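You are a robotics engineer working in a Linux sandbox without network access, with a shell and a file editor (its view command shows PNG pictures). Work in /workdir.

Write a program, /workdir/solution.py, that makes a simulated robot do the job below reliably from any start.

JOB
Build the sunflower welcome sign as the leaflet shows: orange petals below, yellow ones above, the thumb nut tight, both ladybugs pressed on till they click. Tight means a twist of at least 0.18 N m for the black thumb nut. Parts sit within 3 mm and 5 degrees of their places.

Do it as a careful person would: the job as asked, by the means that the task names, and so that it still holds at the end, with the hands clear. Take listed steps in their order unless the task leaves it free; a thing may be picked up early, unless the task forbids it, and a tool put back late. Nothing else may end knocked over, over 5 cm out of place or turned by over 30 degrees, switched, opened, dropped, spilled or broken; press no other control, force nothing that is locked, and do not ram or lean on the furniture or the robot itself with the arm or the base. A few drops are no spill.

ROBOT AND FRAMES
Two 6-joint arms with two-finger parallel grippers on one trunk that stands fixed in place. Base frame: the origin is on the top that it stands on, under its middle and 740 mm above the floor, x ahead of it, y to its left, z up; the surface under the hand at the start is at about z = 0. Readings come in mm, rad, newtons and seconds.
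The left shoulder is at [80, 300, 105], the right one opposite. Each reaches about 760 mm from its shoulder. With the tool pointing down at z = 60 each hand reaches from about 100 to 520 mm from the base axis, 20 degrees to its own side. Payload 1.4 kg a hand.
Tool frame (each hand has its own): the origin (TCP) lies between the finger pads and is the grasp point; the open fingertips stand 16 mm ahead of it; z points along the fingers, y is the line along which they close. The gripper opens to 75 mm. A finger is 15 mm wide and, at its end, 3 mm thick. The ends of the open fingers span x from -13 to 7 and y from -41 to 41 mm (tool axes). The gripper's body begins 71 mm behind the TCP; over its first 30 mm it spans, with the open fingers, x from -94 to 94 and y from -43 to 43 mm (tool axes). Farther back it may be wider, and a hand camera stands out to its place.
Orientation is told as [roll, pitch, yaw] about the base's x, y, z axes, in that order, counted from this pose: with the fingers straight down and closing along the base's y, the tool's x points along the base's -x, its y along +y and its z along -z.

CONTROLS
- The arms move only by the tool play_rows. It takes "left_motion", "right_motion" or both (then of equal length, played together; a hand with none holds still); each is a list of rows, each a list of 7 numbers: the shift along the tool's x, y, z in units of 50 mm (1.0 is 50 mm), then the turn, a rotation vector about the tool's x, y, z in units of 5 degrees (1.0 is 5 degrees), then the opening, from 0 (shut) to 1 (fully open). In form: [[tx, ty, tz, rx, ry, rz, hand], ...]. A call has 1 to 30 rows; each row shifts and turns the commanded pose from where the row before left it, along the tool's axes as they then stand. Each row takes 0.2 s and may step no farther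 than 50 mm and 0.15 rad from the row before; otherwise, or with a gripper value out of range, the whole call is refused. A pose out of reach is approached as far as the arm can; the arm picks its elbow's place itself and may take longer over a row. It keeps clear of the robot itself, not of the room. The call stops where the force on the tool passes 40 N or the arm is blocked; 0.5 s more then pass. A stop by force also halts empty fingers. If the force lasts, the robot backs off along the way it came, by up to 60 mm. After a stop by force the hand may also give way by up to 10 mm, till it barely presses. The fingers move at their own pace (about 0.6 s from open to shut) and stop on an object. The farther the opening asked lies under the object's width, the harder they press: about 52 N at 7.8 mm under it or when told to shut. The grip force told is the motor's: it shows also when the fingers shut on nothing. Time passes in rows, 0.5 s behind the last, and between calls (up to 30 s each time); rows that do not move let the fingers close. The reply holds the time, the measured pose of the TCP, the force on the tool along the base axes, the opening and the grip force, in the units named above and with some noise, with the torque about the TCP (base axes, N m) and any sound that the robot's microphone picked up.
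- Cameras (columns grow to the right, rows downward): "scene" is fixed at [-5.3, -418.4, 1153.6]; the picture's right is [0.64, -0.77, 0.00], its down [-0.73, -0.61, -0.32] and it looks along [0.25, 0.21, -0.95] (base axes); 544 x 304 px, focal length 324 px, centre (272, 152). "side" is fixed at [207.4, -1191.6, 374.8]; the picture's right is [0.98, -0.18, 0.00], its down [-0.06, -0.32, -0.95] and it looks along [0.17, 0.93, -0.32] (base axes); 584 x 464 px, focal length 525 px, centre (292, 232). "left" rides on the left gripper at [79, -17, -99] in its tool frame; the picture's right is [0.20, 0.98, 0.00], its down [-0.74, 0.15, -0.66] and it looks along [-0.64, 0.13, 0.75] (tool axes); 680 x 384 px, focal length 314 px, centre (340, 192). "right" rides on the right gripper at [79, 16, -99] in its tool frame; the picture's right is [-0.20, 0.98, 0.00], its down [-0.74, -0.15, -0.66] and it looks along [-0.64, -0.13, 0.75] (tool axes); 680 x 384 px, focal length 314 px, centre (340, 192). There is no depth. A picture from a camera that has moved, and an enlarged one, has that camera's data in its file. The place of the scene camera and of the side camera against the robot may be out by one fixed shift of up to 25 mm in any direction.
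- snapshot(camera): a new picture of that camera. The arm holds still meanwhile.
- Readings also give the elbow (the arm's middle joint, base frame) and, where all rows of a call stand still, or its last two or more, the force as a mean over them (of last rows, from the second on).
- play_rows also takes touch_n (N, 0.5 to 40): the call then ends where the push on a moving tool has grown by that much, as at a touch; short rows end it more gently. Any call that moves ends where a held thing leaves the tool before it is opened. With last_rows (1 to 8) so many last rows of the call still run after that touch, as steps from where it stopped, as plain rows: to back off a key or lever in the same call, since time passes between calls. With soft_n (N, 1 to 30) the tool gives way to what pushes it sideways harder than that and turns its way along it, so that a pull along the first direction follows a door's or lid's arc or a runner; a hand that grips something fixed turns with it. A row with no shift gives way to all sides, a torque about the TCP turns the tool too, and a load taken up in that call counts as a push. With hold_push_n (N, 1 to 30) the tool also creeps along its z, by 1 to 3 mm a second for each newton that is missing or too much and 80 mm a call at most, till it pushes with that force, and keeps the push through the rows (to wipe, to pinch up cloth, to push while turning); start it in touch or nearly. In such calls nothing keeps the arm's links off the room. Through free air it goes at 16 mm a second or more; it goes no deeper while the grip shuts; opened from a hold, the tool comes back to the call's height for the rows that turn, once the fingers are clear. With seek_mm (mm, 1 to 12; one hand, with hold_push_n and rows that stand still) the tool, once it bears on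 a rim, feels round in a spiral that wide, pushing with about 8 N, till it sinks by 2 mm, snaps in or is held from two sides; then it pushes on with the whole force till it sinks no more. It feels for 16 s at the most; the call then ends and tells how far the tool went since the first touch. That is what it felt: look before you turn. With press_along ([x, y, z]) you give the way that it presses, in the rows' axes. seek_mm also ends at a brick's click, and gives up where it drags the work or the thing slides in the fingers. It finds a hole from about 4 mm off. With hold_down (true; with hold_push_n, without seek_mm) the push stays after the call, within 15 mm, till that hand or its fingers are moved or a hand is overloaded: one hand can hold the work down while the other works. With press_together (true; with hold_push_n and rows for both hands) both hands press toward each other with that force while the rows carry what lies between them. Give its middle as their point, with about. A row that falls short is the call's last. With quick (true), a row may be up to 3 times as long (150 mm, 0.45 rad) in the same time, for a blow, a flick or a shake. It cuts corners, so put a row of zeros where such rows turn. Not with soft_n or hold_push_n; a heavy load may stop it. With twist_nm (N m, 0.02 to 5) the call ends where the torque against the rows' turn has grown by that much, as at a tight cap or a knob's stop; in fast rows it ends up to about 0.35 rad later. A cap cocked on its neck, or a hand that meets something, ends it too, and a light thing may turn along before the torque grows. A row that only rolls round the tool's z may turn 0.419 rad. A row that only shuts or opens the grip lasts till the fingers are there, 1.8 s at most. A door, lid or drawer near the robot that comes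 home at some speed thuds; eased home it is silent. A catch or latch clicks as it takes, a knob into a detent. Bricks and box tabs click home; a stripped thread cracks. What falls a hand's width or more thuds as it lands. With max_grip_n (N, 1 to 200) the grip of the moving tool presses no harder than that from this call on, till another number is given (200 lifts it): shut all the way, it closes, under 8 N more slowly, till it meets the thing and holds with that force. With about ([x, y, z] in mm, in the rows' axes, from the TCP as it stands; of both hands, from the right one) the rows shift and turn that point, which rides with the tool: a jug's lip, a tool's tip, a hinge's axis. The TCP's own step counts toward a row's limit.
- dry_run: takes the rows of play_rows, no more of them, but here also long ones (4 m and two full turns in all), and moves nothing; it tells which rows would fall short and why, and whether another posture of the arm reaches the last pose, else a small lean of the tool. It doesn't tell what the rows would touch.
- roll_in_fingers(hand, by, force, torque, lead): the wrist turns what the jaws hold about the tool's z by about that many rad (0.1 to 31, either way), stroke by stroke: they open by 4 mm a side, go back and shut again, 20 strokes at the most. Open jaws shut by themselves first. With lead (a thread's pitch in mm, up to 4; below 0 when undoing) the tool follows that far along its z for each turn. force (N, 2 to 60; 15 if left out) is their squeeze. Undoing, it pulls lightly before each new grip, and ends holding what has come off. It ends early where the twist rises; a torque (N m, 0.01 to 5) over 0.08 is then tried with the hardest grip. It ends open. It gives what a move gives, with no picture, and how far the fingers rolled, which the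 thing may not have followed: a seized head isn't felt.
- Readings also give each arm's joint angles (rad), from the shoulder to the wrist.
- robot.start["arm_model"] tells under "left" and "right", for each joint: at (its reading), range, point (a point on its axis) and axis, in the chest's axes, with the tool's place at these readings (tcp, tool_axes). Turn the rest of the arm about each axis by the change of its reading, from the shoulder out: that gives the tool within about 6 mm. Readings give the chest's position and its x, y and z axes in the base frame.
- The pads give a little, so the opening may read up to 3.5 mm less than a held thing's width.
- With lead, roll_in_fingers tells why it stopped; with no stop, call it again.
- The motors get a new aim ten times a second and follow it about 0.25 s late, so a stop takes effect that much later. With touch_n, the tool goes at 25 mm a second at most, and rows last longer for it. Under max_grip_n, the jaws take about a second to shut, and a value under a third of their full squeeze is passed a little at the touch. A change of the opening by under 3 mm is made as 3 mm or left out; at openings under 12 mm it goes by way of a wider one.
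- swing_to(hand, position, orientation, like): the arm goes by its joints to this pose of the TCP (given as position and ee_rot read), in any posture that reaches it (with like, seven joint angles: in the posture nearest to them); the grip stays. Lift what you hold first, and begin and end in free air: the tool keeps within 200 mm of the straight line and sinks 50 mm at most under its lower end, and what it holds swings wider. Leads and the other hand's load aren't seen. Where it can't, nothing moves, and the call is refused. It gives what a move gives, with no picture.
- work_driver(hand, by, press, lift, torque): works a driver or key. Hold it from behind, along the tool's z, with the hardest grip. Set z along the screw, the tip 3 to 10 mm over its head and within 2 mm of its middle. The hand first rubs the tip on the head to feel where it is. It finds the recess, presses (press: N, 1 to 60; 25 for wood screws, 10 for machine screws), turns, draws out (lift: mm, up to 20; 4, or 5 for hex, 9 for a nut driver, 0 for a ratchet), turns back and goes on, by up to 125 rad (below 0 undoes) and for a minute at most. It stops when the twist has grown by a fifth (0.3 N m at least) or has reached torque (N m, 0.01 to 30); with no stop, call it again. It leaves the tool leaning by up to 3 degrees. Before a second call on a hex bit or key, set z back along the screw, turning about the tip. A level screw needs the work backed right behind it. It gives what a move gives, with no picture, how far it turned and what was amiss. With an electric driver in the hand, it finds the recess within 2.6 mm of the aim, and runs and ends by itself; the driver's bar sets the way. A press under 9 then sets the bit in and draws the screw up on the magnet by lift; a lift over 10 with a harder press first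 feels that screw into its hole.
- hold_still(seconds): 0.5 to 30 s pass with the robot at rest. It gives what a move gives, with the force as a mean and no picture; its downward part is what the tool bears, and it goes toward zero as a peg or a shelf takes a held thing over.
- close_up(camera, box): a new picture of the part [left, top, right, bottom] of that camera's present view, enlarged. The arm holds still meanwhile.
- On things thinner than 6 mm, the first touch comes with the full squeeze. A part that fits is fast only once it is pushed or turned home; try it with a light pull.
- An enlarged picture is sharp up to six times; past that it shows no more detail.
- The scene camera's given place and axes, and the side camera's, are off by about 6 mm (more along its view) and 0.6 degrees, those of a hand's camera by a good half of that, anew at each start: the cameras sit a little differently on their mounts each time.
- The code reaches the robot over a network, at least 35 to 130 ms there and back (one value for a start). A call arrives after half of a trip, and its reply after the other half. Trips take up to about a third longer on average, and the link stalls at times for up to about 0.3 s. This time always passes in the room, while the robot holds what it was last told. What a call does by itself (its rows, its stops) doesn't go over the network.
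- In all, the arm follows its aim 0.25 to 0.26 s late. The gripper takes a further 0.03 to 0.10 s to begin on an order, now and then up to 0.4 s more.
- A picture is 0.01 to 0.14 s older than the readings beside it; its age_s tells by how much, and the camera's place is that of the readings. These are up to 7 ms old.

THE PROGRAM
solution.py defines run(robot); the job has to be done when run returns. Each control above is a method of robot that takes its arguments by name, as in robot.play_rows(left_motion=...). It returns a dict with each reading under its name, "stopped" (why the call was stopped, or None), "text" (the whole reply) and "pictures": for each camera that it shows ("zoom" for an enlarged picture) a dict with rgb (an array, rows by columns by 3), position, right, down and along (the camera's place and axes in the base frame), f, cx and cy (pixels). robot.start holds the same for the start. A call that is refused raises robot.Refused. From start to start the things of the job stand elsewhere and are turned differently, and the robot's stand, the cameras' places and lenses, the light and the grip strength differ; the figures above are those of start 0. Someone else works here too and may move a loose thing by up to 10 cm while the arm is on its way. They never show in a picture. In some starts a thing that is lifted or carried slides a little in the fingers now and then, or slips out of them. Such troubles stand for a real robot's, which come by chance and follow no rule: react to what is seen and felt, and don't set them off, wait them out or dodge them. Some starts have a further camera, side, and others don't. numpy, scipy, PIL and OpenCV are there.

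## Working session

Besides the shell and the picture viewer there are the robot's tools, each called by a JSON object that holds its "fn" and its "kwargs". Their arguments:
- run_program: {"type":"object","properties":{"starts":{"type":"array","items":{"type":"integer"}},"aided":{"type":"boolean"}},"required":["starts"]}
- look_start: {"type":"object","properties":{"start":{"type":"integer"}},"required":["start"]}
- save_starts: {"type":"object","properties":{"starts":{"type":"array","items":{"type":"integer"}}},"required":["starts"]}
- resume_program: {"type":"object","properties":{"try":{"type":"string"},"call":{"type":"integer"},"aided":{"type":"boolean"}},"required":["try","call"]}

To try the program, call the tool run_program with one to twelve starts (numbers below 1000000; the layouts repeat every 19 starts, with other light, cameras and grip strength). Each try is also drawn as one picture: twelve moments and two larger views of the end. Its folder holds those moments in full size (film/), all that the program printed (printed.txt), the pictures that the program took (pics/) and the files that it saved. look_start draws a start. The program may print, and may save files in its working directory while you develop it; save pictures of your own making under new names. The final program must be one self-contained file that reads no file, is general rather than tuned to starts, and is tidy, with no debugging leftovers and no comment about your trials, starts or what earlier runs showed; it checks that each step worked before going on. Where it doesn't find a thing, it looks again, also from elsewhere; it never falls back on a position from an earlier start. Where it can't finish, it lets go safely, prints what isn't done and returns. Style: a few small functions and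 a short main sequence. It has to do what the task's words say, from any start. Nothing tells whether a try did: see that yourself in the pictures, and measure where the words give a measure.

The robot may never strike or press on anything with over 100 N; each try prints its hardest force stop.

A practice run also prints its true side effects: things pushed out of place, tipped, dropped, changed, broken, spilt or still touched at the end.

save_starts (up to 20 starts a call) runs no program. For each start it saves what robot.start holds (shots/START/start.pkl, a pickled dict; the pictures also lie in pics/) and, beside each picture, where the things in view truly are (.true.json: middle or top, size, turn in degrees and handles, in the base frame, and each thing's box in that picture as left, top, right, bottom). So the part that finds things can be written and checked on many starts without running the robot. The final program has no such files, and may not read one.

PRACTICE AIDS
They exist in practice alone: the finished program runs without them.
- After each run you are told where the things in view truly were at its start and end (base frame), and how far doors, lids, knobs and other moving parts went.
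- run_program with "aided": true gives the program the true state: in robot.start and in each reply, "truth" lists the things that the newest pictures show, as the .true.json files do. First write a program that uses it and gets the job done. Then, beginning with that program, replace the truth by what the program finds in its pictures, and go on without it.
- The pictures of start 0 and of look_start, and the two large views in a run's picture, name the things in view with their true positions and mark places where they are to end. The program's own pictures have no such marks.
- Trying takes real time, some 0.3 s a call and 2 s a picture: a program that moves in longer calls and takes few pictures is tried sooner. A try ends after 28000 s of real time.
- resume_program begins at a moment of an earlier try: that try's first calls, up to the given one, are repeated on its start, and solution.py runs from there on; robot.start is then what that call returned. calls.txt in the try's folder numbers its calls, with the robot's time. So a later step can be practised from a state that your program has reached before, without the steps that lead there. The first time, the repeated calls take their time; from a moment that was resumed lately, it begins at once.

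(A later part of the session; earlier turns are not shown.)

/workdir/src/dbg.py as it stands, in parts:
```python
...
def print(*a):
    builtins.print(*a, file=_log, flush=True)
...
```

{"fn": "run_program", "kwargs": {"starts": [1007,1010,1011,1013,1014,1015,1016,1019,1020,1021,1023,1025]}}

```text
start 1007: the program ran to its end; ended at 2559 s after 1002 calls; force stops 0; side effects: none; picture: runs/035_start1007/film.png
truly, at the start (base frame, mm): blue sign board middle [312.0, -262.0, 39.0], turned 2.0 degrees; orange petal middle [258.0, 19.0, 6.0], turned 0.0 degrees; orange petal middle [258.0, 82.0, 6.0], turned 1.0 degrees; orange petal middle [323.0, 195.0, 6.0], turned 144.0 degrees; orange petal middle [188.0, -70.0, 6.0], turned -1.0 degrees; orange petal middle [516.0, 3.0, 6.0], turned -141.0 degrees; orange petal middle [445.0, 115.0, 6.0], turned 34.0 degrees; star plate middle [469.0, -490.0, 8.0], turned -100.0 degrees; yellow petal middle [329.0, 340.0, 6.0], turned 11.0 degrees; yellow petal middle [194.0, 260.0, 6.0], turned 157.0 degrees; yellow petal middle [382.0, 10.0, 6.0], turned 23.0 degrees; yellow petal middle [479.0, 233.0, 6.0], turned -154.0 degrees; yellow petal middle [493.0, 315.0, 6.0], turned 6.0 degrees; yellow petal middle [651.0, 183.0, 6.0], turned -28.0 degrees; brown seed disc middle [290.0, -636.0, 11.0], turned -89.0 degrees; green wooden leaf middle [37.0, -456.0, 6.0], turned -6.0 degrees
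truly, at the end (base frame, mm): blue sign board middle [326.0, -260.0, 39.0], turned 2.0 degrees; orange petal middle [303.0, -201.0, 21.0], turned 61.0 degrees; orange petal middle [340.0, -260.0, 22.0], turned 2.0 degrees; orange petal middle [237.0, -324.0, 22.0], turned -118.0 degrees; orange petal middle [307.0, -322.0, 22.0], turned -58.0 degrees; orange petal middle [233.0, -203.0, 21.0], turned 121.0 degrees; orange petal middle [200.0, -265.0, 22.0], turned -178.0 degrees; star plate middle [269.0, -262.0, 35.0], turned -117.0 degrees; yellow petal middle [266.0, -198.0, 38.0], turned 93.0 degrees; yellow petal middle [212.0, -233.0, 38.0], turned 152.0 degrees; yellow petal middle [273.0, -328.0, 38.0], turned -87.0 degrees; yellow petal middle [328.0, -292.0, 38.0], turned -26.0 degrees; yellow petal middle [324.0, -227.0, 38.0], turned 34.0 degrees; yellow petal middle [215.0, -298.0, 38.0], turned -147.0 degrees; brown seed disc middle [270.0, -262.0, 55.0], turned -88.0 degrees; green wooden leaf middle [438.0, -326.0, 22.0], turned -16.0 degrees
Trying again: the yellow petal is not where it was
Trying again: the yellow petal is not where it was
Trying again: the robot is in its own way
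The sign is built.

start 1010: the program ran to its end; ended at 5739 s after 1967 calls; force stops 0; side effects: none; picture: runs/035_start1010/film.png
truly, at the start (base frame, mm): blue sign board middle [330.0, -120.0, 39.0], turned -90.0 degrees; orange petal middle [380.0, 119.0, 6.0], turned -4.0 degrees; orange petal middle [111.0, -68.0, 6.0], turned 83.0 degrees; orange petal middle [529.0, -148.0, 6.0], turned -60.0 degrees; orange petal middle [361.0, 200.0, 6.0], turned 12.0 degrees; orange petal middle [615.0, 263.0, 6.0], turned 109.0 degrees; orange petal middle [497.0, 129.0, 6.0], turned 17.0 degrees; star plate middle [419.0, -410.0, 8.0], turned -118.0 degrees; yellow petal middle [81.0, 118.0, 6.0], turned 159.0 degrees; yellow petal middle [353.0, 305.0, 6.0], turned -117.0 degrees; yellow petal middle [215.0, 259.0, 6.0], turned -26.0 degrees; yellow petal middle [231.0, 370.0, 6.0], turned -152.0 degrees; yellow petal middle [330.0, 459.0, 6.0], turned -69.0 degrees; yellow petal middle [481.0, 298.0, 6.0], turned 106.0 degrees; brown seed disc middle [218.0, -390.0, 11.0], turned 2.0 degrees; green wooden leaf middle [102.0, -459.0, 6.0], turned 72.0 degrees
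truly, at the end (base frame, mm): blue sign board middle [330.0, -114.0, 39.0], turned -91.0 degrees; orange petal middle [391.0, -93.0, 22.0], turned -31.0 degrees; orange petal middle [272.0, -22.0, 22.0], turned 148.0 degrees; orange petal middle [330.0, -127.0, 22.0], turned -91.0 degrees; orange petal middle [271.0, -92.0, 21.0], turned -151.0 degrees; orange petal middle [332.0, 12.0, 22.0], turned 90.0 degrees; orange petal middle [392.0, -23.0, 22.0], turned 31.0 degrees; star plate middle [331.0, -57.0, 35.0], turned -92.0 degrees; yellow petal middle [297.0, -112.0, 38.0], turned -121.0 degrees; yellow petal middle [300.0, 0.0, 38.0], turned 119.0 degrees; yellow petal middle [395.0, -59.0, 38.0], turned -2.0 degrees; yellow petal middle [361.0, -115.0, 38.0], turned -62.0 degrees; yellow petal middle [266.0, -55.0, 38.0], turned 178.0 degrees; yellow petal middle [365.0, -2.0, 38.0], turned 59.0 degrees; brown seed disc middle [331.0, -57.0, 55.0], turned 179.0 degrees; green wooden leaf middle [258.0, -222.0, 22.0], turned -109.0 degrees
Trying again: the orange petal may not sit right
Trying again: the star plate is not where it was
Trying again: the yellow petal is not where it was
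Trying again: stopped in row 12 (left hand): the held thing left the tool; the commanded pose is now the measured one
Trying again: stopped in row 9 (right hand): the held thing left the tool; the commanded pose is now the measured one
Trying again: the ladybug does not go down
Trying again: the ladybug does not click
Trying again: the ladybug is not where it was
Trying again: the ladybug does not go down
Trying again: the ladybug does not go down
Trying again: the ladybug does not go down
Trying again: the ladybug does not go down
Trying again: the ladybug does not go down
Trying again: the ladybug does not go down
Trying again: the ladybug does not click
Trying again: stopped in row 30 (right hand): the held thing left the tool; the commanded pose is now the measured one
Trying again: something lies in the way to the ladybug
Trying again: the fingers did not get the ladybug
Trying again: the robot is in its own way
Trying again: the ladybug does not click
Trying again: the ladybug does not click
Trying again: the ladybug does not click
Trying again: the ladybug does not click
Trying again: the ladybug does not go down
Trying again: the ladybug does not go down
Trying again: the ladybug does not go down
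Trying again: the ladybug does not go down
Trying again: the ladybug does not go down
Trying again: the ladybug does not go down
Trying again: the ladybug does not go down
Trying again: the ladybug does not go down
Not done: ladybug 2

start 1011: the program ran to its end; ended at 2396 s after 933 calls; force stops 0; side effects: none; picture: runs/035_start1011/film.png
truly, at the start (base frame, mm): blue sign board middle [313.0, -313.0, 39.0], turned -90.0 degrees; orange petal middle [134.0, -31.0, 6.0], turned 56.0 degrees; orange petal middle [255.0, -69.0, 6.0], turned -44.0 degrees; orange petal middle [405.0, -87.0, 6.0], turned -5.0 degrees; orange petal middle [370.0, -4.0, 6.0], turned 2.0 degrees; orange petal middle [488.0, -211.0, 6.0], turned -97.0 degrees; orange petal middle [450.0, 98.0, 6.0], turned 152.0 degrees; star plate middle [458.0, -625.0, 8.0], turned -88.0 degrees; yellow petal middle [87.0, 158.0, 6.0], turned -30.0 degrees; yellow petal middle [308.0, 81.0, 6.0], turned -3.0 degrees; yellow petal middle [464.0, 231.0, 6.0], turned 154.0 degrees; yellow petal middle [355.0, 267.0, 6.0], turned 31.0 degrees; yellow petal middle [571.0, 45.0, 6.0], turned 179.0 degrees; yellow petal middle [596.0, 162.0, 6.0], turned -54.0 degrees; brown seed disc middle [272.0, -597.0, 11.0], turned -88.0 degrees; green wooden leaf middle [383.0, -798.0, 6.0], turned -5.0 degrees
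truly, at the end (base frame, mm): blue sign board middle [311.0, -313.0, 39.0], turned -89.0 degrees; orange petal middle [311.0, -328.0, 22.0], turned -90.0 degrees; orange petal middle [250.0, -223.0, 22.0], turned 151.0 degrees; orange petal middle [310.0, -188.0, 22.0], turned 91.0 degrees; orange petal middle [371.0, -222.0, 22.0], turned 30.0 degrees; orange petal middle [372.0, -292.0, 22.0], turned -30.0 degrees; orange petal middle [250.0, -293.0, 22.0], turned -150.0 degrees; star plate middle [311.0, -257.0, 35.0], turned -30.0 degrees; yellow petal middle [246.0, -257.0, 38.0], turned 179.0 degrees; yellow petal middle [279.0, -200.0, 38.0], turned 119.0 degrees; yellow petal middle [344.0, -314.0, 38.0], turned -59.0 degrees; yellow petal middle [279.0, -314.0, 38.0], turned -117.0 degrees; yellow petal middle [376.0, -258.0, 38.0], turned -1.0 degrees; yellow petal middle [344.0, -201.0, 38.0], turned 59.0 degrees; brown seed disc middle [310.0, -257.0, 55.0], turned -29.0 degrees; green wooden leaf middle [382.0, -423.0, 22.0], turned -72.0 degrees
Trying again: the arm fell short
Trying again: stopped in row 8 (left hand): the held thing left the tool; the commanded pose is now the measured one
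Trying again: the arm fell short
Trying again: the arm fell short
Trying again: the star plate stood askew
The sign is built.

start 1013: the program ran to its end; ended at 2378 s after 930 calls; force stops 1, the hardest at 40 N; side effects: none; picture: runs/035_start1013/film.png
truly, at the start (base frame, mm): blue sign board middle [288.0, -210.0, 39.0], turned -90.0 degrees; orange petal middle [253.0, 25.0, 6.0], turned -4.0 degrees; orange petal middle [260.0, 89.0, 6.0], turned 0.0 degrees; orange petal middle [369.0, 12.0, 6.0], turned -5.0 degrees; orange petal middle [382.0, 96.0, 6.0], turned -25.0 degrees; orange petal middle [516.0, 38.0, 6.0], turned 38.0 degrees; orange petal middle [506.0, -72.0, 6.0], turned 173.0 degrees; star plate middle [436.0, -514.0, 8.0], turned -94.0 degrees; yellow petal middle [130.0, 114.0, 6.0], turned -18.0 degrees; yellow petal middle [253.0, 315.0, 6.0], turned 153.0 degrees; yellow petal middle [404.0, 182.0, 6.0], turned 170.0 degrees; yellow petal middle [404.0, 280.0, 6.0], turned -162.0 degrees; yellow petal middle [506.0, 149.0, 6.0], turned -75.0 degrees; yellow petal middle [624.0, 274.0, 6.0], turned -43.0 degrees; brown seed disc middle [273.0, -506.0, 11.0], turned -88.0 degrees; green wooden leaf middle [133.0, -504.0, 6.0], turned 78.0 degrees
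truly, at the end (base frame, mm): blue sign board middle [289.0, -208.0, 39.0], turned -90.0 degrees; orange petal middle [289.0, -222.0, 22.0], turned -90.0 degrees; orange petal middle [229.0, -116.0, 22.0], turned 149.0 degrees; orange petal middle [350.0, -187.0, 22.0], turned -30.0 degrees; orange petal middle [289.0, -82.0, 22.0], turned 90.0 degrees; orange petal middle [350.0, -117.0, 22.0], turned 30.0 degrees; orange petal middle [229.0, -187.0, 22.0], turned -150.0 degrees; star plate middle [289.0, -152.0, 35.0], turned 90.0 degrees; yellow petal middle [321.0, -209.0, 38.0], turned -61.0 degrees; yellow petal middle [256.0, -208.0, 38.0], turned -121.0 degrees; yellow petal middle [321.0, -96.0, 38.0], turned 61.0 degrees; yellow petal middle [257.0, -95.0, 38.0], turned 119.0 degrees; yellow petal middle [224.0, -151.0, 38.0], turned 179.0 degrees; yellow petal middle [354.0, -153.0, 38.0], turned -1.0 degrees; brown seed disc middle [289.0, -152.0, 55.0], turned 0.0 degrees; green wooden leaf middle [359.0, -318.0, 22.0], turned -72.0 degrees
Trying again: stopped in row 5 (right hand): the force on the tool passed its limit at 40 N (the readings are from after the stop); the commanded pose is now the measured one
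Trying again: the yellow petal is not where it was
Trying again: stopped in row 18 (right hand): the held thing left the tool; the commanded pose is now the measured one
The sign is built.

start 1014: the program ran to its end; ended at 2587 s after 1011 calls; force stops 0; side effects: none; picture: runs/035_start1014/film.png
truly, at the start (base frame, mm): blue sign board middle [328.0, -218.0, 39.0], turned -92.0 degrees; orange petal middle [135.0, -213.0, 6.0], turned -81.0 degrees; orange petal middle [344.0, 36.0, 6.0], turned 1.0 degrees; orange petal middle [387.0, 124.0, 6.0], turned 31.0 degrees; orange petal middle [264.0, 302.0, 6.0], turned -127.0 degrees; orange petal middle [517.0, -192.0, 6.0], turned 65.0 degrees; orange petal middle [221.0, 77.0, 6.0], turned -96.0 degrees; star plate middle [357.0, -548.0, 8.0], turned -91.0 degrees; yellow petal middle [514.0, 344.0, 6.0], turned 65.0 degrees; yellow petal middle [273.0, 189.0, 6.0], turned -109.0 degrees; yellow petal middle [425.0, 376.0, 6.0], turned 91.0 degrees; yellow petal middle [508.0, 182.0, 6.0], turned -121.0 degrees; yellow petal middle [661.0, 66.0, 6.0], turned -28.0 degrees; yellow petal middle [356.0, 238.0, 6.0], turned -99.0 degrees; brown seed disc middle [182.0, -502.0, 11.0], turned -38.0 degrees; green wooden leaf middle [43.0, -554.0, 6.0], turned 98.0 degrees
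truly, at the end (base frame, mm): blue sign board middle [327.0, -217.0, 39.0], turned -92.0 degrees; orange petal middle [326.0, -231.0, 22.0], turned -92.0 degrees; orange petal middle [331.0, -91.0, 22.0], turned 89.0 degrees; orange petal middle [390.0, -128.0, 21.0], turned 28.0 degrees; orange petal middle [269.0, -124.0, 22.0], turned 148.0 degrees; orange petal middle [388.0, -198.0, 22.0], turned -32.0 degrees; orange petal middle [267.0, -194.0, 22.0], turned -152.0 degrees; star plate middle [329.0, -161.0, 35.0], turned 147.0 degrees; yellow petal middle [394.0, -164.0, 38.0], turned -3.0 degrees; yellow petal middle [295.0, -216.0, 38.0], turned -120.0 degrees; yellow petal middle [264.0, -158.0, 38.0], turned 177.0 degrees; yellow petal middle [358.0, -219.0, 38.0], turned -63.0 degrees; yellow petal middle [364.0, -106.0, 38.0], turned 58.0 degrees; yellow petal middle [300.0, -103.0, 38.0], turned 117.0 degrees; brown seed disc middle [329.0, -161.0, 55.0], turned 50.0 degrees; green wooden leaf middle [394.0, -329.0, 22.0], turned -73.0 degrees
Trying again: the robot is in its own way
Trying again: the robot is in its own way
Trying again: the yellow petal is not where it was
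Trying again: the way is out of reach
Trying again: the yellow petal does not get right above its place
Trying again: the star plate stood askew
The sign is built.

start 1015: the program ran to its end; ended at 2696 s after 1017 calls; force stops 0; side effects: none; picture: runs/035_start1015/film.png
truly, at the start (base frame, mm): blue sign board middle [298.0, -326.0, 39.0], turned -89.0 degrees; orange petal middle [100.0, -91.0, 6.0], turned -69.0 degrees; orange petal middle [190.0, 232.0, 6.0], turned -50.0 degrees; orange petal middle [394.0, -85.0, 6.0], turned -28.0 degrees; orange petal middle [492.0, 178.0, 6.0], turned -43.0 degrees; orange petal middle [260.0, -72.0, 6.0], turned -38.0 degrees; orange petal middle [378.0, 266.0, 6.0], turned -75.0 degrees; star plate middle [359.0, -623.0, 8.0], turned -61.0 degrees; yellow petal middle [139.0, 19.0, 6.0], turned 20.0 degrees; yellow petal middle [185.0, 113.0, 6.0], turned -22.0 degrees; yellow petal middle [308.0, 38.0, 6.0], turned -30.0 degrees; yellow petal middle [505.0, -52.0, 6.0], turned -89.0 degrees; yellow petal middle [444.0, 57.0, 6.0], turned -7.0 degrees; yellow petal middle [715.0, 13.0, 6.0], turned 58.0 degrees; brown seed disc middle [80.0, -546.0, 11.0], turned -138.0 degrees; green wooden leaf middle [208.0, -811.0, 6.0], turned 96.0 degrees
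truly, at the end (base frame, mm): blue sign board middle [298.0, -325.0, 39.0], turned -89.0 degrees; orange petal middle [237.0, -306.0, 22.0], turned -149.0 degrees; orange petal middle [235.0, -236.0, 22.0], turned 151.0 degrees; orange petal middle [294.0, -200.0, 22.0], turned 92.0 degrees; orange petal middle [356.0, -233.0, 22.0], turned 32.0 degrees; orange petal middle [299.0, -340.0, 22.0], turned -89.0 degrees; orange petal middle [358.0, -303.0, 22.0], turned -29.0 degrees; star plate middle [296.0, -269.0, 35.0], turned -28.0 degrees; yellow petal middle [361.0, -266.0, 38.0], turned 2.0 degrees; yellow petal middle [262.0, -214.0, 38.0], turned 120.0 degrees; yellow petal middle [265.0, -326.0, 38.0], turned -121.0 degrees; yellow petal middle [331.0, -324.0, 38.0], turned -57.0 degrees; yellow petal middle [327.0, -211.0, 39.0], turned 62.0 degrees; yellow petal middle [231.0, -272.0, 38.0], turned -176.0 degrees; brown seed disc middle [296.0, -270.0, 55.0], turned -47.0 degrees; green wooden leaf middle [231.0, -437.0, 22.0], turned -106.0 degrees
Trying again: the yellow petal may not sit right
Trying again: stopped in row 30 (right hand): the held thing left the tool; the commanded pose is now the measured one
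Trying again: the star plate stood askew
The sign is built.

start 1016: the program ran to its end; ended at 2346 s after 920 calls; force stops 0; side effects: none; picture: runs/035_start1016/film.png
truly, at the start (base frame, mm): blue sign board middle [338.0, -228.0, 39.0], turned -88.0 degrees; orange petal middle [247.0, 323.0, 6.0], turned 71.0 degrees; orange petal middle [265.0, 66.0, 6.0], turned -12.0 degrees; orange petal middle [377.0, 0.0, 6.0], turned -1.0 degrees; orange petal middle [378.0, 89.0, 6.0], turned 0.0 degrees; orange petal middle [580.0, 214.0, 6.0], turned 0.0 degrees; orange petal middle [502.0, -71.0, 6.0], turned -91.0 degrees; star plate middle [411.0, -521.0, 8.0], turned -89.0 degrees; yellow petal middle [151.0, 14.0, 6.0], turned 71.0 degrees; yellow petal middle [121.0, 152.0, 6.0], turned -147.0 degrees; yellow petal middle [237.0, 168.0, 6.0], turned 153.0 degrees; yellow petal middle [376.0, 342.0, 6.0], turned -53.0 degrees; yellow petal middle [465.0, 212.0, 6.0], turned -177.0 degrees; yellow petal middle [501.0, 64.0, 6.0], turned 107.0 degrees; brown seed disc middle [231.0, -485.0, 11.0], turned -91.0 degrees; green wooden leaf middle [79.0, -605.0, 6.0], turned -163.0 degrees
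truly, at the end (base frame, mm): blue sign board middle [338.0, -228.0, 39.0], turned -88.0 degrees; orange petal middle [398.0, -204.0, 22.0], turned -28.0 degrees; orange petal middle [277.0, -209.0, 22.0], turned -148.0 degrees; orange petal middle [339.0, -242.0, 22.0], turned -88.0 degrees; orange petal middle [333.0, -102.0, 22.0], turned 93.0 degrees; orange petal middle [395.0, -134.0, 22.0], turned 32.0 degrees; orange petal middle [275.0, -139.0, 22.0], turned 152.0 degrees; star plate middle [336.0, -172.0, 35.0], turned -28.0 degrees; yellow petal middle [302.0, -117.0, 38.0], turned 121.0 degrees; yellow petal middle [400.0, -170.0, 38.0], turned 2.0 degrees; yellow petal middle [271.0, -173.0, 38.0], turned -179.0 degrees; yellow petal middle [305.0, -229.0, 38.0], turned -119.0 degrees; yellow petal middle [370.0, -228.0, 38.0], turned -58.0 degrees; yellow petal middle [366.0, -115.0, 38.0], turned 61.0 degrees; brown seed disc middle [336.0, -172.0, 55.0], turned 121.0 degrees; green wooden leaf middle [273.0, -341.0, 22.0], turned -106.0 degrees
Trying again: the yellow petal is not where it was
The sign is built.

start 1019: the program ran to its end; ended at 2253 s after 896 calls; force stops 0; side effects: none; picture: runs/035_start1019/film.png
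truly, at the start (base frame, mm): blue sign board middle [280.0, -270.0, 39.0], turned -90.0 degrees; orange petal middle [121.0, -10.0, 6.0], turned -153.0 degrees; orange petal middle [320.0, 288.0, 6.0], turned -18.0 degrees; orange petal middle [223.0, -13.0, 6.0], turned 81.0 degrees; orange petal middle [456.0, -126.0, 6.0], turned 102.0 degrees; orange petal middle [459.0, -22.0, 6.0], turned 175.0 degrees; orange petal middle [480.0, 296.0, 6.0], turned 157.0 degrees; star plate middle [351.0, -540.0, 8.0], turned -92.0 degrees; yellow petal middle [241.0, 112.0, 6.0], turned -21.0 degrees; yellow petal middle [189.0, 268.0, 6.0], turned -115.0 degrees; yellow petal middle [351.0, -20.0, 6.0], turned 127.0 degrees; yellow petal middle [348.0, 195.0, 6.0], turned -6.0 degrees; yellow petal middle [393.0, 114.0, 6.0], turned 14.0 degrees; yellow petal middle [543.0, 71.0, 6.0], turned 158.0 degrees; brown seed disc middle [69.0, -473.0, 11.0], turned 10.0 degrees; green wooden leaf middle [204.0, -733.0, 6.0], turned 66.0 degrees
truly, at the end (base frame, mm): blue sign board middle [281.0, -269.0, 39.0], turned -90.0 degrees; orange petal middle [342.0, -178.0, 22.0], turned 30.0 degrees; orange petal middle [342.0, -248.0, 22.0], turned -30.0 degrees; orange petal middle [281.0, -282.0, 22.0], turned -89.0 degrees; orange petal middle [221.0, -177.0, 22.0], turned 150.0 degrees; orange petal middle [221.0, -248.0, 22.0], turned -150.0 degrees; orange petal middle [282.0, -143.0, 21.0], turned 90.0 degrees; star plate middle [281.0, -213.0, 35.0], turned -89.0 degrees; yellow petal middle [314.0, -268.0, 38.0], turned -60.0 degrees; yellow petal middle [216.0, -213.0, 38.0], turned -179.0 degrees; yellow petal middle [247.0, -157.0, 38.0], turned 122.0 degrees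; yellow petal middle [346.0, -212.0, 38.0], turned 1.0 degrees; yellow petal middle [313.0, -156.0, 38.0], turned 61.0 degrees; yellow petal middle [249.0, -269.0, 38.0], turned -119.0 degrees; brown seed disc middle [281.0, -212.0, 55.0], turned 8.0 degrees; green wooden leaf middle [212.0, -378.0, 22.0], turned -108.0 degrees
Trying again: the orange petal is not where it was
Trying again: the orange petal is not where it was
The sign is built.

start 1020: the program ran to its end; ended at 2160 s after 840 calls; force stops 0; side effects: none; picture: runs/035_start1020/film.png
truly, at the start (base frame, mm): blue sign board middle [293.0, -237.0, 39.0], turned -92.0 degrees; orange petal middle [121.0, 107.0, 6.0], turned -75.0 degrees; orange petal middle [241.0, 20.0, 6.0], turned -103.0 degrees; orange petal middle [505.0, -180.0, 6.0], turned 94.0 degrees; orange petal middle [228.0, 130.0, 6.0], turned 9.0 degrees; orange petal middle [499.0, 279.0, 6.0], turned -54.0 degrees; orange petal middle [632.0, 133.0, 6.0], turned -67.0 degrees; star plate middle [292.0, -515.0, 8.0], turned -85.0 degrees; yellow petal middle [327.0, 237.0, 6.0], turned 25.0 degrees; yellow petal middle [219.0, 291.0, 6.0], turned 2.0 degrees; yellow petal middle [23.0, -119.0, 6.0], turned 89.0 degrees; yellow petal middle [487.0, -48.0, 6.0], turned 59.0 degrees; yellow petal middle [351.0, 112.0, 6.0], turned -177.0 degrees; yellow petal middle [465.0, 85.0, 6.0], turned 17.0 degrees; brown seed disc middle [117.0, -534.0, 11.0], turned -93.0 degrees; green wooden leaf middle [455.0, -751.0, 6.0], turned 38.0 degrees
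truly, at the end (base frame, mm): blue sign board middle [295.0, -236.0, 39.0], turned -93.0 degrees; orange petal middle [238.0, -142.0, 22.0], turned 148.0 degrees; orange petal middle [234.0, -212.0, 22.0], turned -153.0 degrees; orange petal middle [294.0, -250.0, 22.0], turned -93.0 degrees; orange petal middle [300.0, -110.0, 22.0], turned 87.0 degrees; orange petal middle [356.0, -217.0, 22.0], turned -33.0 degrees; orange petal middle [359.0, -147.0, 22.0], turned 28.0 degrees; star plate middle [297.0, -180.0, 35.0], turned -33.0 degrees; yellow petal middle [232.0, -176.0, 38.0], turned 178.0 degrees; yellow petal middle [332.0, -126.0, 38.0], turned 57.0 degrees; yellow petal middle [362.0, -184.0, 38.0], turned -3.0 degrees; yellow petal middle [327.0, -237.0, 38.0], turned -61.0 degrees; yellow petal middle [267.0, -122.0, 38.0], turned 119.0 degrees; yellow petal middle [263.0, -234.0, 38.0], turned -121.0 degrees; brown seed disc middle [297.0, -179.0, 55.0], turned -5.0 degrees; green wooden leaf middle [220.0, -343.0, 22.0], turned -110.0 degrees
Trying again: the hand does not get right above the orange petal
Trying again: the way is out of reach
Trying again: the star plate stood askew
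The sign is built.

start 1021: the program ran to its end; ended at 2886 s after 1090 calls; force stops 0; side effects: none; picture: runs/035_start1021/film.png
truly, at the start (base frame, mm): blue sign board middle [238.0, -328.0, 39.0], turned -89.0 degrees; orange petal middle [59.0, -156.0, 6.0], turned 56.0 degrees; orange petal middle [168.0, -79.0, 6.0], turned -95.0 degrees; orange petal middle [150.0, 28.0, 6.0], turned 176.0 degrees; orange petal middle [258.0, -44.0, 6.0], turned 5.0 degrees; orange petal middle [435.0, -282.0, 6.0], turned -178.0 degrees; orange petal middle [401.0, -53.0, 6.0], turned -52.0 degrees; star plate middle [315.0, -600.0, 8.0], turned -84.0 degrees; yellow petal middle [19.0, 161.0, 6.0], turned 123.0 degrees; yellow petal middle [188.0, 142.0, 6.0], turned 92.0 degrees; yellow petal middle [263.0, 46.0, 6.0], turned -3.0 degrees; yellow petal middle [320.0, 150.0, 6.0], turned 130.0 degrees; yellow petal middle [481.0, 71.0, 6.0], turned -4.0 degrees; yellow petal middle [471.0, 206.0, 6.0], turned -9.0 degrees; brown seed disc middle [135.0, -604.0, 11.0], turned 121.0 degrees; green wooden leaf middle [133.0, -762.0, 6.0], turned 66.0 degrees
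truly, at the end (base frame, mm): blue sign board middle [269.0, -323.0, 39.0], turned -89.0 degrees; orange petal middle [208.0, -302.0, 22.0], turned -149.0 degrees; orange petal middle [269.0, -337.0, 22.0], turned -89.0 degrees; orange petal middle [328.0, -230.0, 22.0], turned 31.0 degrees; orange petal middle [267.0, -197.0, 22.0], turned 90.0 degrees; orange petal middle [207.0, -232.0, 22.0], turned 151.0 degrees; orange petal middle [330.0, -301.0, 22.0], turned -29.0 degrees; star plate middle [268.0, -266.0, 35.0], turned 92.0 degrees; yellow petal middle [203.0, -268.0, 38.0], turned -178.0 degrees; yellow petal middle [300.0, -209.0, 38.0], turned 60.0 degrees; yellow petal middle [304.0, -321.0, 38.0], turned -56.0 degrees; yellow petal middle [235.0, -210.0, 38.0], turned 119.0 degrees; yellow petal middle [238.0, -324.0, 38.0], turned -117.0 degrees; yellow petal middle [334.0, -264.0, 38.0], turned 2.0 degrees; brown seed disc middle [268.0, -267.0, 55.0], turned 121.0 degrees; green wooden leaf middle [201.0, -434.0, 22.0], turned -107.0 degrees
Trying again: the orange petal is not where it was
Trying again: the robot is in its own way
Trying again: the robot is in its own way
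Trying again: the robot is in its own way
Trying again: the arm fell short
Trying again: the yellow petal is not where it was
Trying again: the arm fell short
Trying again: the robot is in its own way
Trying again: the arm fell short
Trying again: the right arm has no free way
Trying again: the right arm has no free way
Trying again: the robot is in its own way
Trying again: the robot is in its own way
Trying again: the robot is in its own way
Trying again: the robot is in its own way
Trying again: the robot is in its own way
Trying again: the star plate stood askew
Trying again: the leaf does not go down
Trying again: the leaf does not go down
The sign is built.

start 1023: the program ran to its end; ended at 2374 s after 941 calls; force stops 0; side effects: none; picture: runs/035_start1023/film.png
truly, at the start (base frame, mm): blue sign board middle [319.0, -328.0, 39.0], turned -90.0 degrees; orange petal middle [292.0, -65.0, 6.0], turned -132.0 degrees; orange petal middle [388.0, 80.0, 6.0], turned -10.0 degrees; orange petal middle [507.0, -355.0, 6.0], turned 77.0 degrees; orange petal middle [402.0, -78.0, 6.0], turned -99.0 degrees; orange petal middle [522.0, -230.0, 6.0], turned -81.0 degrees; orange petal middle [590.0, -9.0, 6.0], turned 102.0 degrees; star plate middle [420.0, -592.0, 8.0], turned -90.0 degrees; yellow petal middle [156.0, 17.0, 6.0], turned 36.0 degrees; yellow petal middle [145.0, 151.0, 6.0], turned -155.0 degrees; yellow petal middle [261.0, 205.0, 6.0], turned 16.0 degrees; yellow petal middle [376.0, 199.0, 6.0], turned -139.0 degrees; yellow petal middle [500.0, 65.0, 6.0], turned 4.0 degrees; yellow petal middle [595.0, 140.0, 6.0], turned -175.0 degrees; brown seed disc middle [257.0, -602.0, 11.0], turned -73.0 degrees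; green wooden leaf middle [135.0, -697.0, 6.0], turned -90.0 degrees
truly, at the end (base frame, mm): blue sign board middle [319.0, -328.0, 39.0], turned -90.0 degrees; orange petal middle [258.0, -307.0, 22.0], turned -150.0 degrees; orange petal middle [380.0, -306.0, 22.0], turned -30.0 degrees; orange petal middle [320.0, -341.0, 22.0], turned -90.0 degrees; orange petal middle [258.0, -237.0, 22.0], turned 150.0 degrees; orange petal middle [319.0, -201.0, 22.0], turned 91.0 degrees; orange petal middle [380.0, -237.0, 22.0], turned 30.0 degrees; star plate middle [319.0, -271.0, 35.0], turned -30.0 degrees; yellow petal middle [286.0, -215.0, 38.0], turned 121.0 degrees; yellow petal middle [287.0, -327.0, 38.0], turned -120.0 degrees; yellow petal middle [352.0, -328.0, 38.0], turned -60.0 degrees; yellow petal middle [352.0, -215.0, 38.0], turned 60.0 degrees; yellow petal middle [384.0, -272.0, 38.0], turned 0.0 degrees; yellow petal middle [254.0, -271.0, 38.0], turned 180.0 degrees; brown seed disc middle [319.0, -272.0, 55.0], turned -13.0 degrees; green wooden leaf middle [251.0, -438.0, 22.0], turned -108.0 degrees
Trying again: the orange petal is not where it was
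Trying again: the board is not where it was
The sign is built.

start 1025: the program ran to its end; ended at 2682 s after 995 calls; force stops 0; side effects: none; picture: runs/035_start1025/film.png
truly, at the start (base frame, mm): blue sign board middle [344.0, -303.0, 39.0], turned -179.0 degrees; orange petal middle [149.0, -68.0, 6.0], turned -114.0 degrees; orange petal middle [260.0, -111.0, 6.0], turned 38.0 degrees; orange petal middle [422.0, -89.0, 6.0], turned 9.0 degrees; orange petal middle [408.0, -4.0, 6.0], turned 6.0 degrees; orange petal middle [520.0, -74.0, 6.0], turned 81.0 degrees; orange petal middle [517.0, 231.0, 6.0], turned 148.0 degrees; star plate middle [400.0, -556.0, 8.0], turned -71.0 degrees; yellow petal middle [237.0, 80.0, 6.0], turned 26.0 degrees; yellow petal middle [110.0, 157.0, 6.0], turned 90.0 degrees; yellow petal middle [394.0, 108.0, 6.0], turned 14.0 degrees; yellow petal middle [656.0, 3.0, 6.0], turned 89.0 degrees; yellow petal middle [569.0, 42.0, 6.0], turned -21.0 degrees; yellow petal middle [357.0, 246.0, 6.0], turned -139.0 degrees; brown seed disc middle [204.0, -527.0, 11.0], turned -14.0 degrees; green wooden leaf middle [207.0, -735.0, 6.0], turned -24.0 degrees
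truly, at the end (base frame, mm): blue sign board middle [343.0, -303.0, 39.0], turned -180.0 degrees; orange petal middle [330.0, -303.0, 22.0], turned -180.0 degrees; orange petal middle [364.0, -364.0, 22.0], turned -119.0 degrees; orange petal middle [434.0, -242.0, 22.0], turned 60.0 degrees; orange petal middle [434.0, -363.0, 22.0], turned -60.0 degrees; orange petal middle [470.0, -303.0, 22.0], turned 1.0 degrees; orange petal middle [364.0, -243.0, 22.0], turned 121.0 degrees; star plate middle [400.0, -303.0, 35.0], turned -60.0 degrees; yellow petal middle [400.0, -238.0, 38.0], turned 90.0 degrees; yellow petal middle [457.0, -270.0, 38.0], turned 30.0 degrees; yellow petal middle [401.0, -368.0, 39.0], turned -87.0 degrees; yellow petal middle [456.0, -335.0, 39.0], turned -30.0 degrees; yellow petal middle [343.0, -271.0, 38.0], turned 151.0 degrees; yellow petal middle [344.0, -336.0, 38.0], turned -150.0 degrees; brown seed disc middle [399.0, -303.0, 55.0], turned 44.0 degrees; green wooden leaf middle [233.0, -234.0, 22.0], turned 163.0 degrees
Trying again: something lies in the way to the yellow petal
Trying again: the yellow petal is not where it was
Trying again: the hand does not get right above the thumb nut
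The sign is built.
```

```bash
cd /workdir; cmp solution.py tmp/sol035.py && echo same; ls runs/035_start1010 runs/035_start1010/film; ls runs/035_start1007/pics | tail -5; python - <<'EOF'
from PIL import Image
im=Image.open('runs/035_start1007/film.png'); print(im.size)
import glob
for f in sorted(glob.glob('runs/035_start1007/film/*')): print(f, Image.open(f).size if f.endswith(('png','jpg')) else '')
EOF
```

```text
same
runs/035_start1010:
calls.txt
film
film.png
pics
printed.txt
solution.py

runs/035_start1010/film:
00_0s.png
01_89s.png
02_266s.png
03_535s.png
04_925s.png
05_1413s.png
06_1941s.png
07_2954s.png
08_3453s.png
09_4042s.png
10_4974s.png
11_5739s.png
986_right.png
993_right.json
993_right.png
999_right.json
999_right.png
(1280, 1000)
runs/035_start1007/film/00_0s.png (640, 400)
runs/035_start1007/film/01_57s.png (640, 400)
runs/035_start1007/film/02_118s.png (640, 400)
runs/035_start1007/film/03_249s.png (640, 400)
runs/035_start1007/film/04_396s.png (640, 400)
runs/035_start1007/film/05_610s.png (640, 400)
runs/035_start1007/film/06_841s.png (640, 400)
runs/035_start1007/film/07_1040s.png (640, 400)
runs/035_start1007/film/08_1282s.png (640, 400)
runs/035_start1007/film/09_1761s.png (640, 400)
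runs/035_start1007/film/10_2180s.png (640, 400)
runs/035_start1007/film/11_2559s.png (640, 400)
```

View /workdir/runs/035_start1010/film.png

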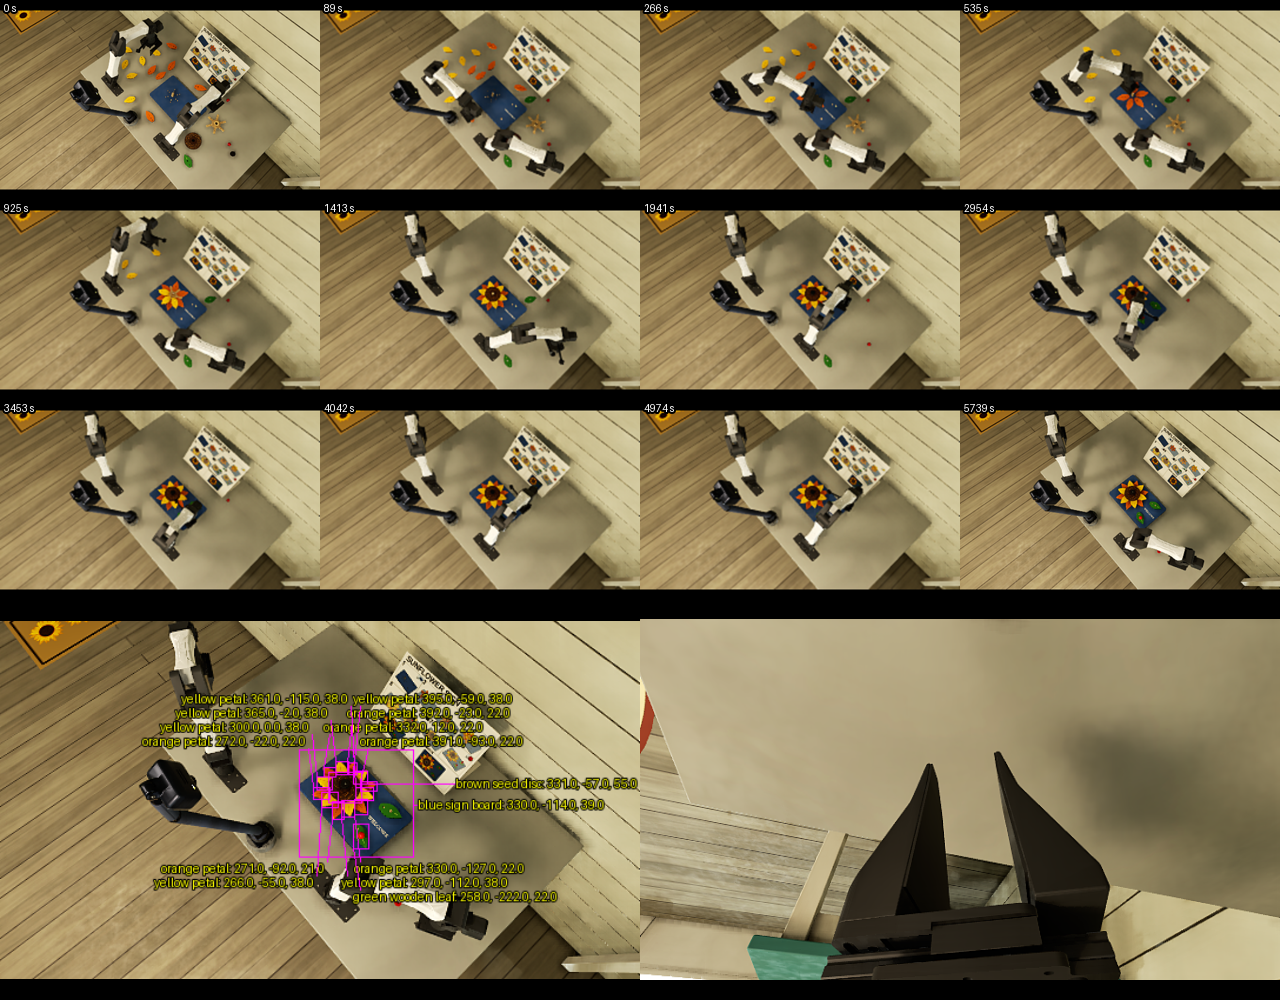

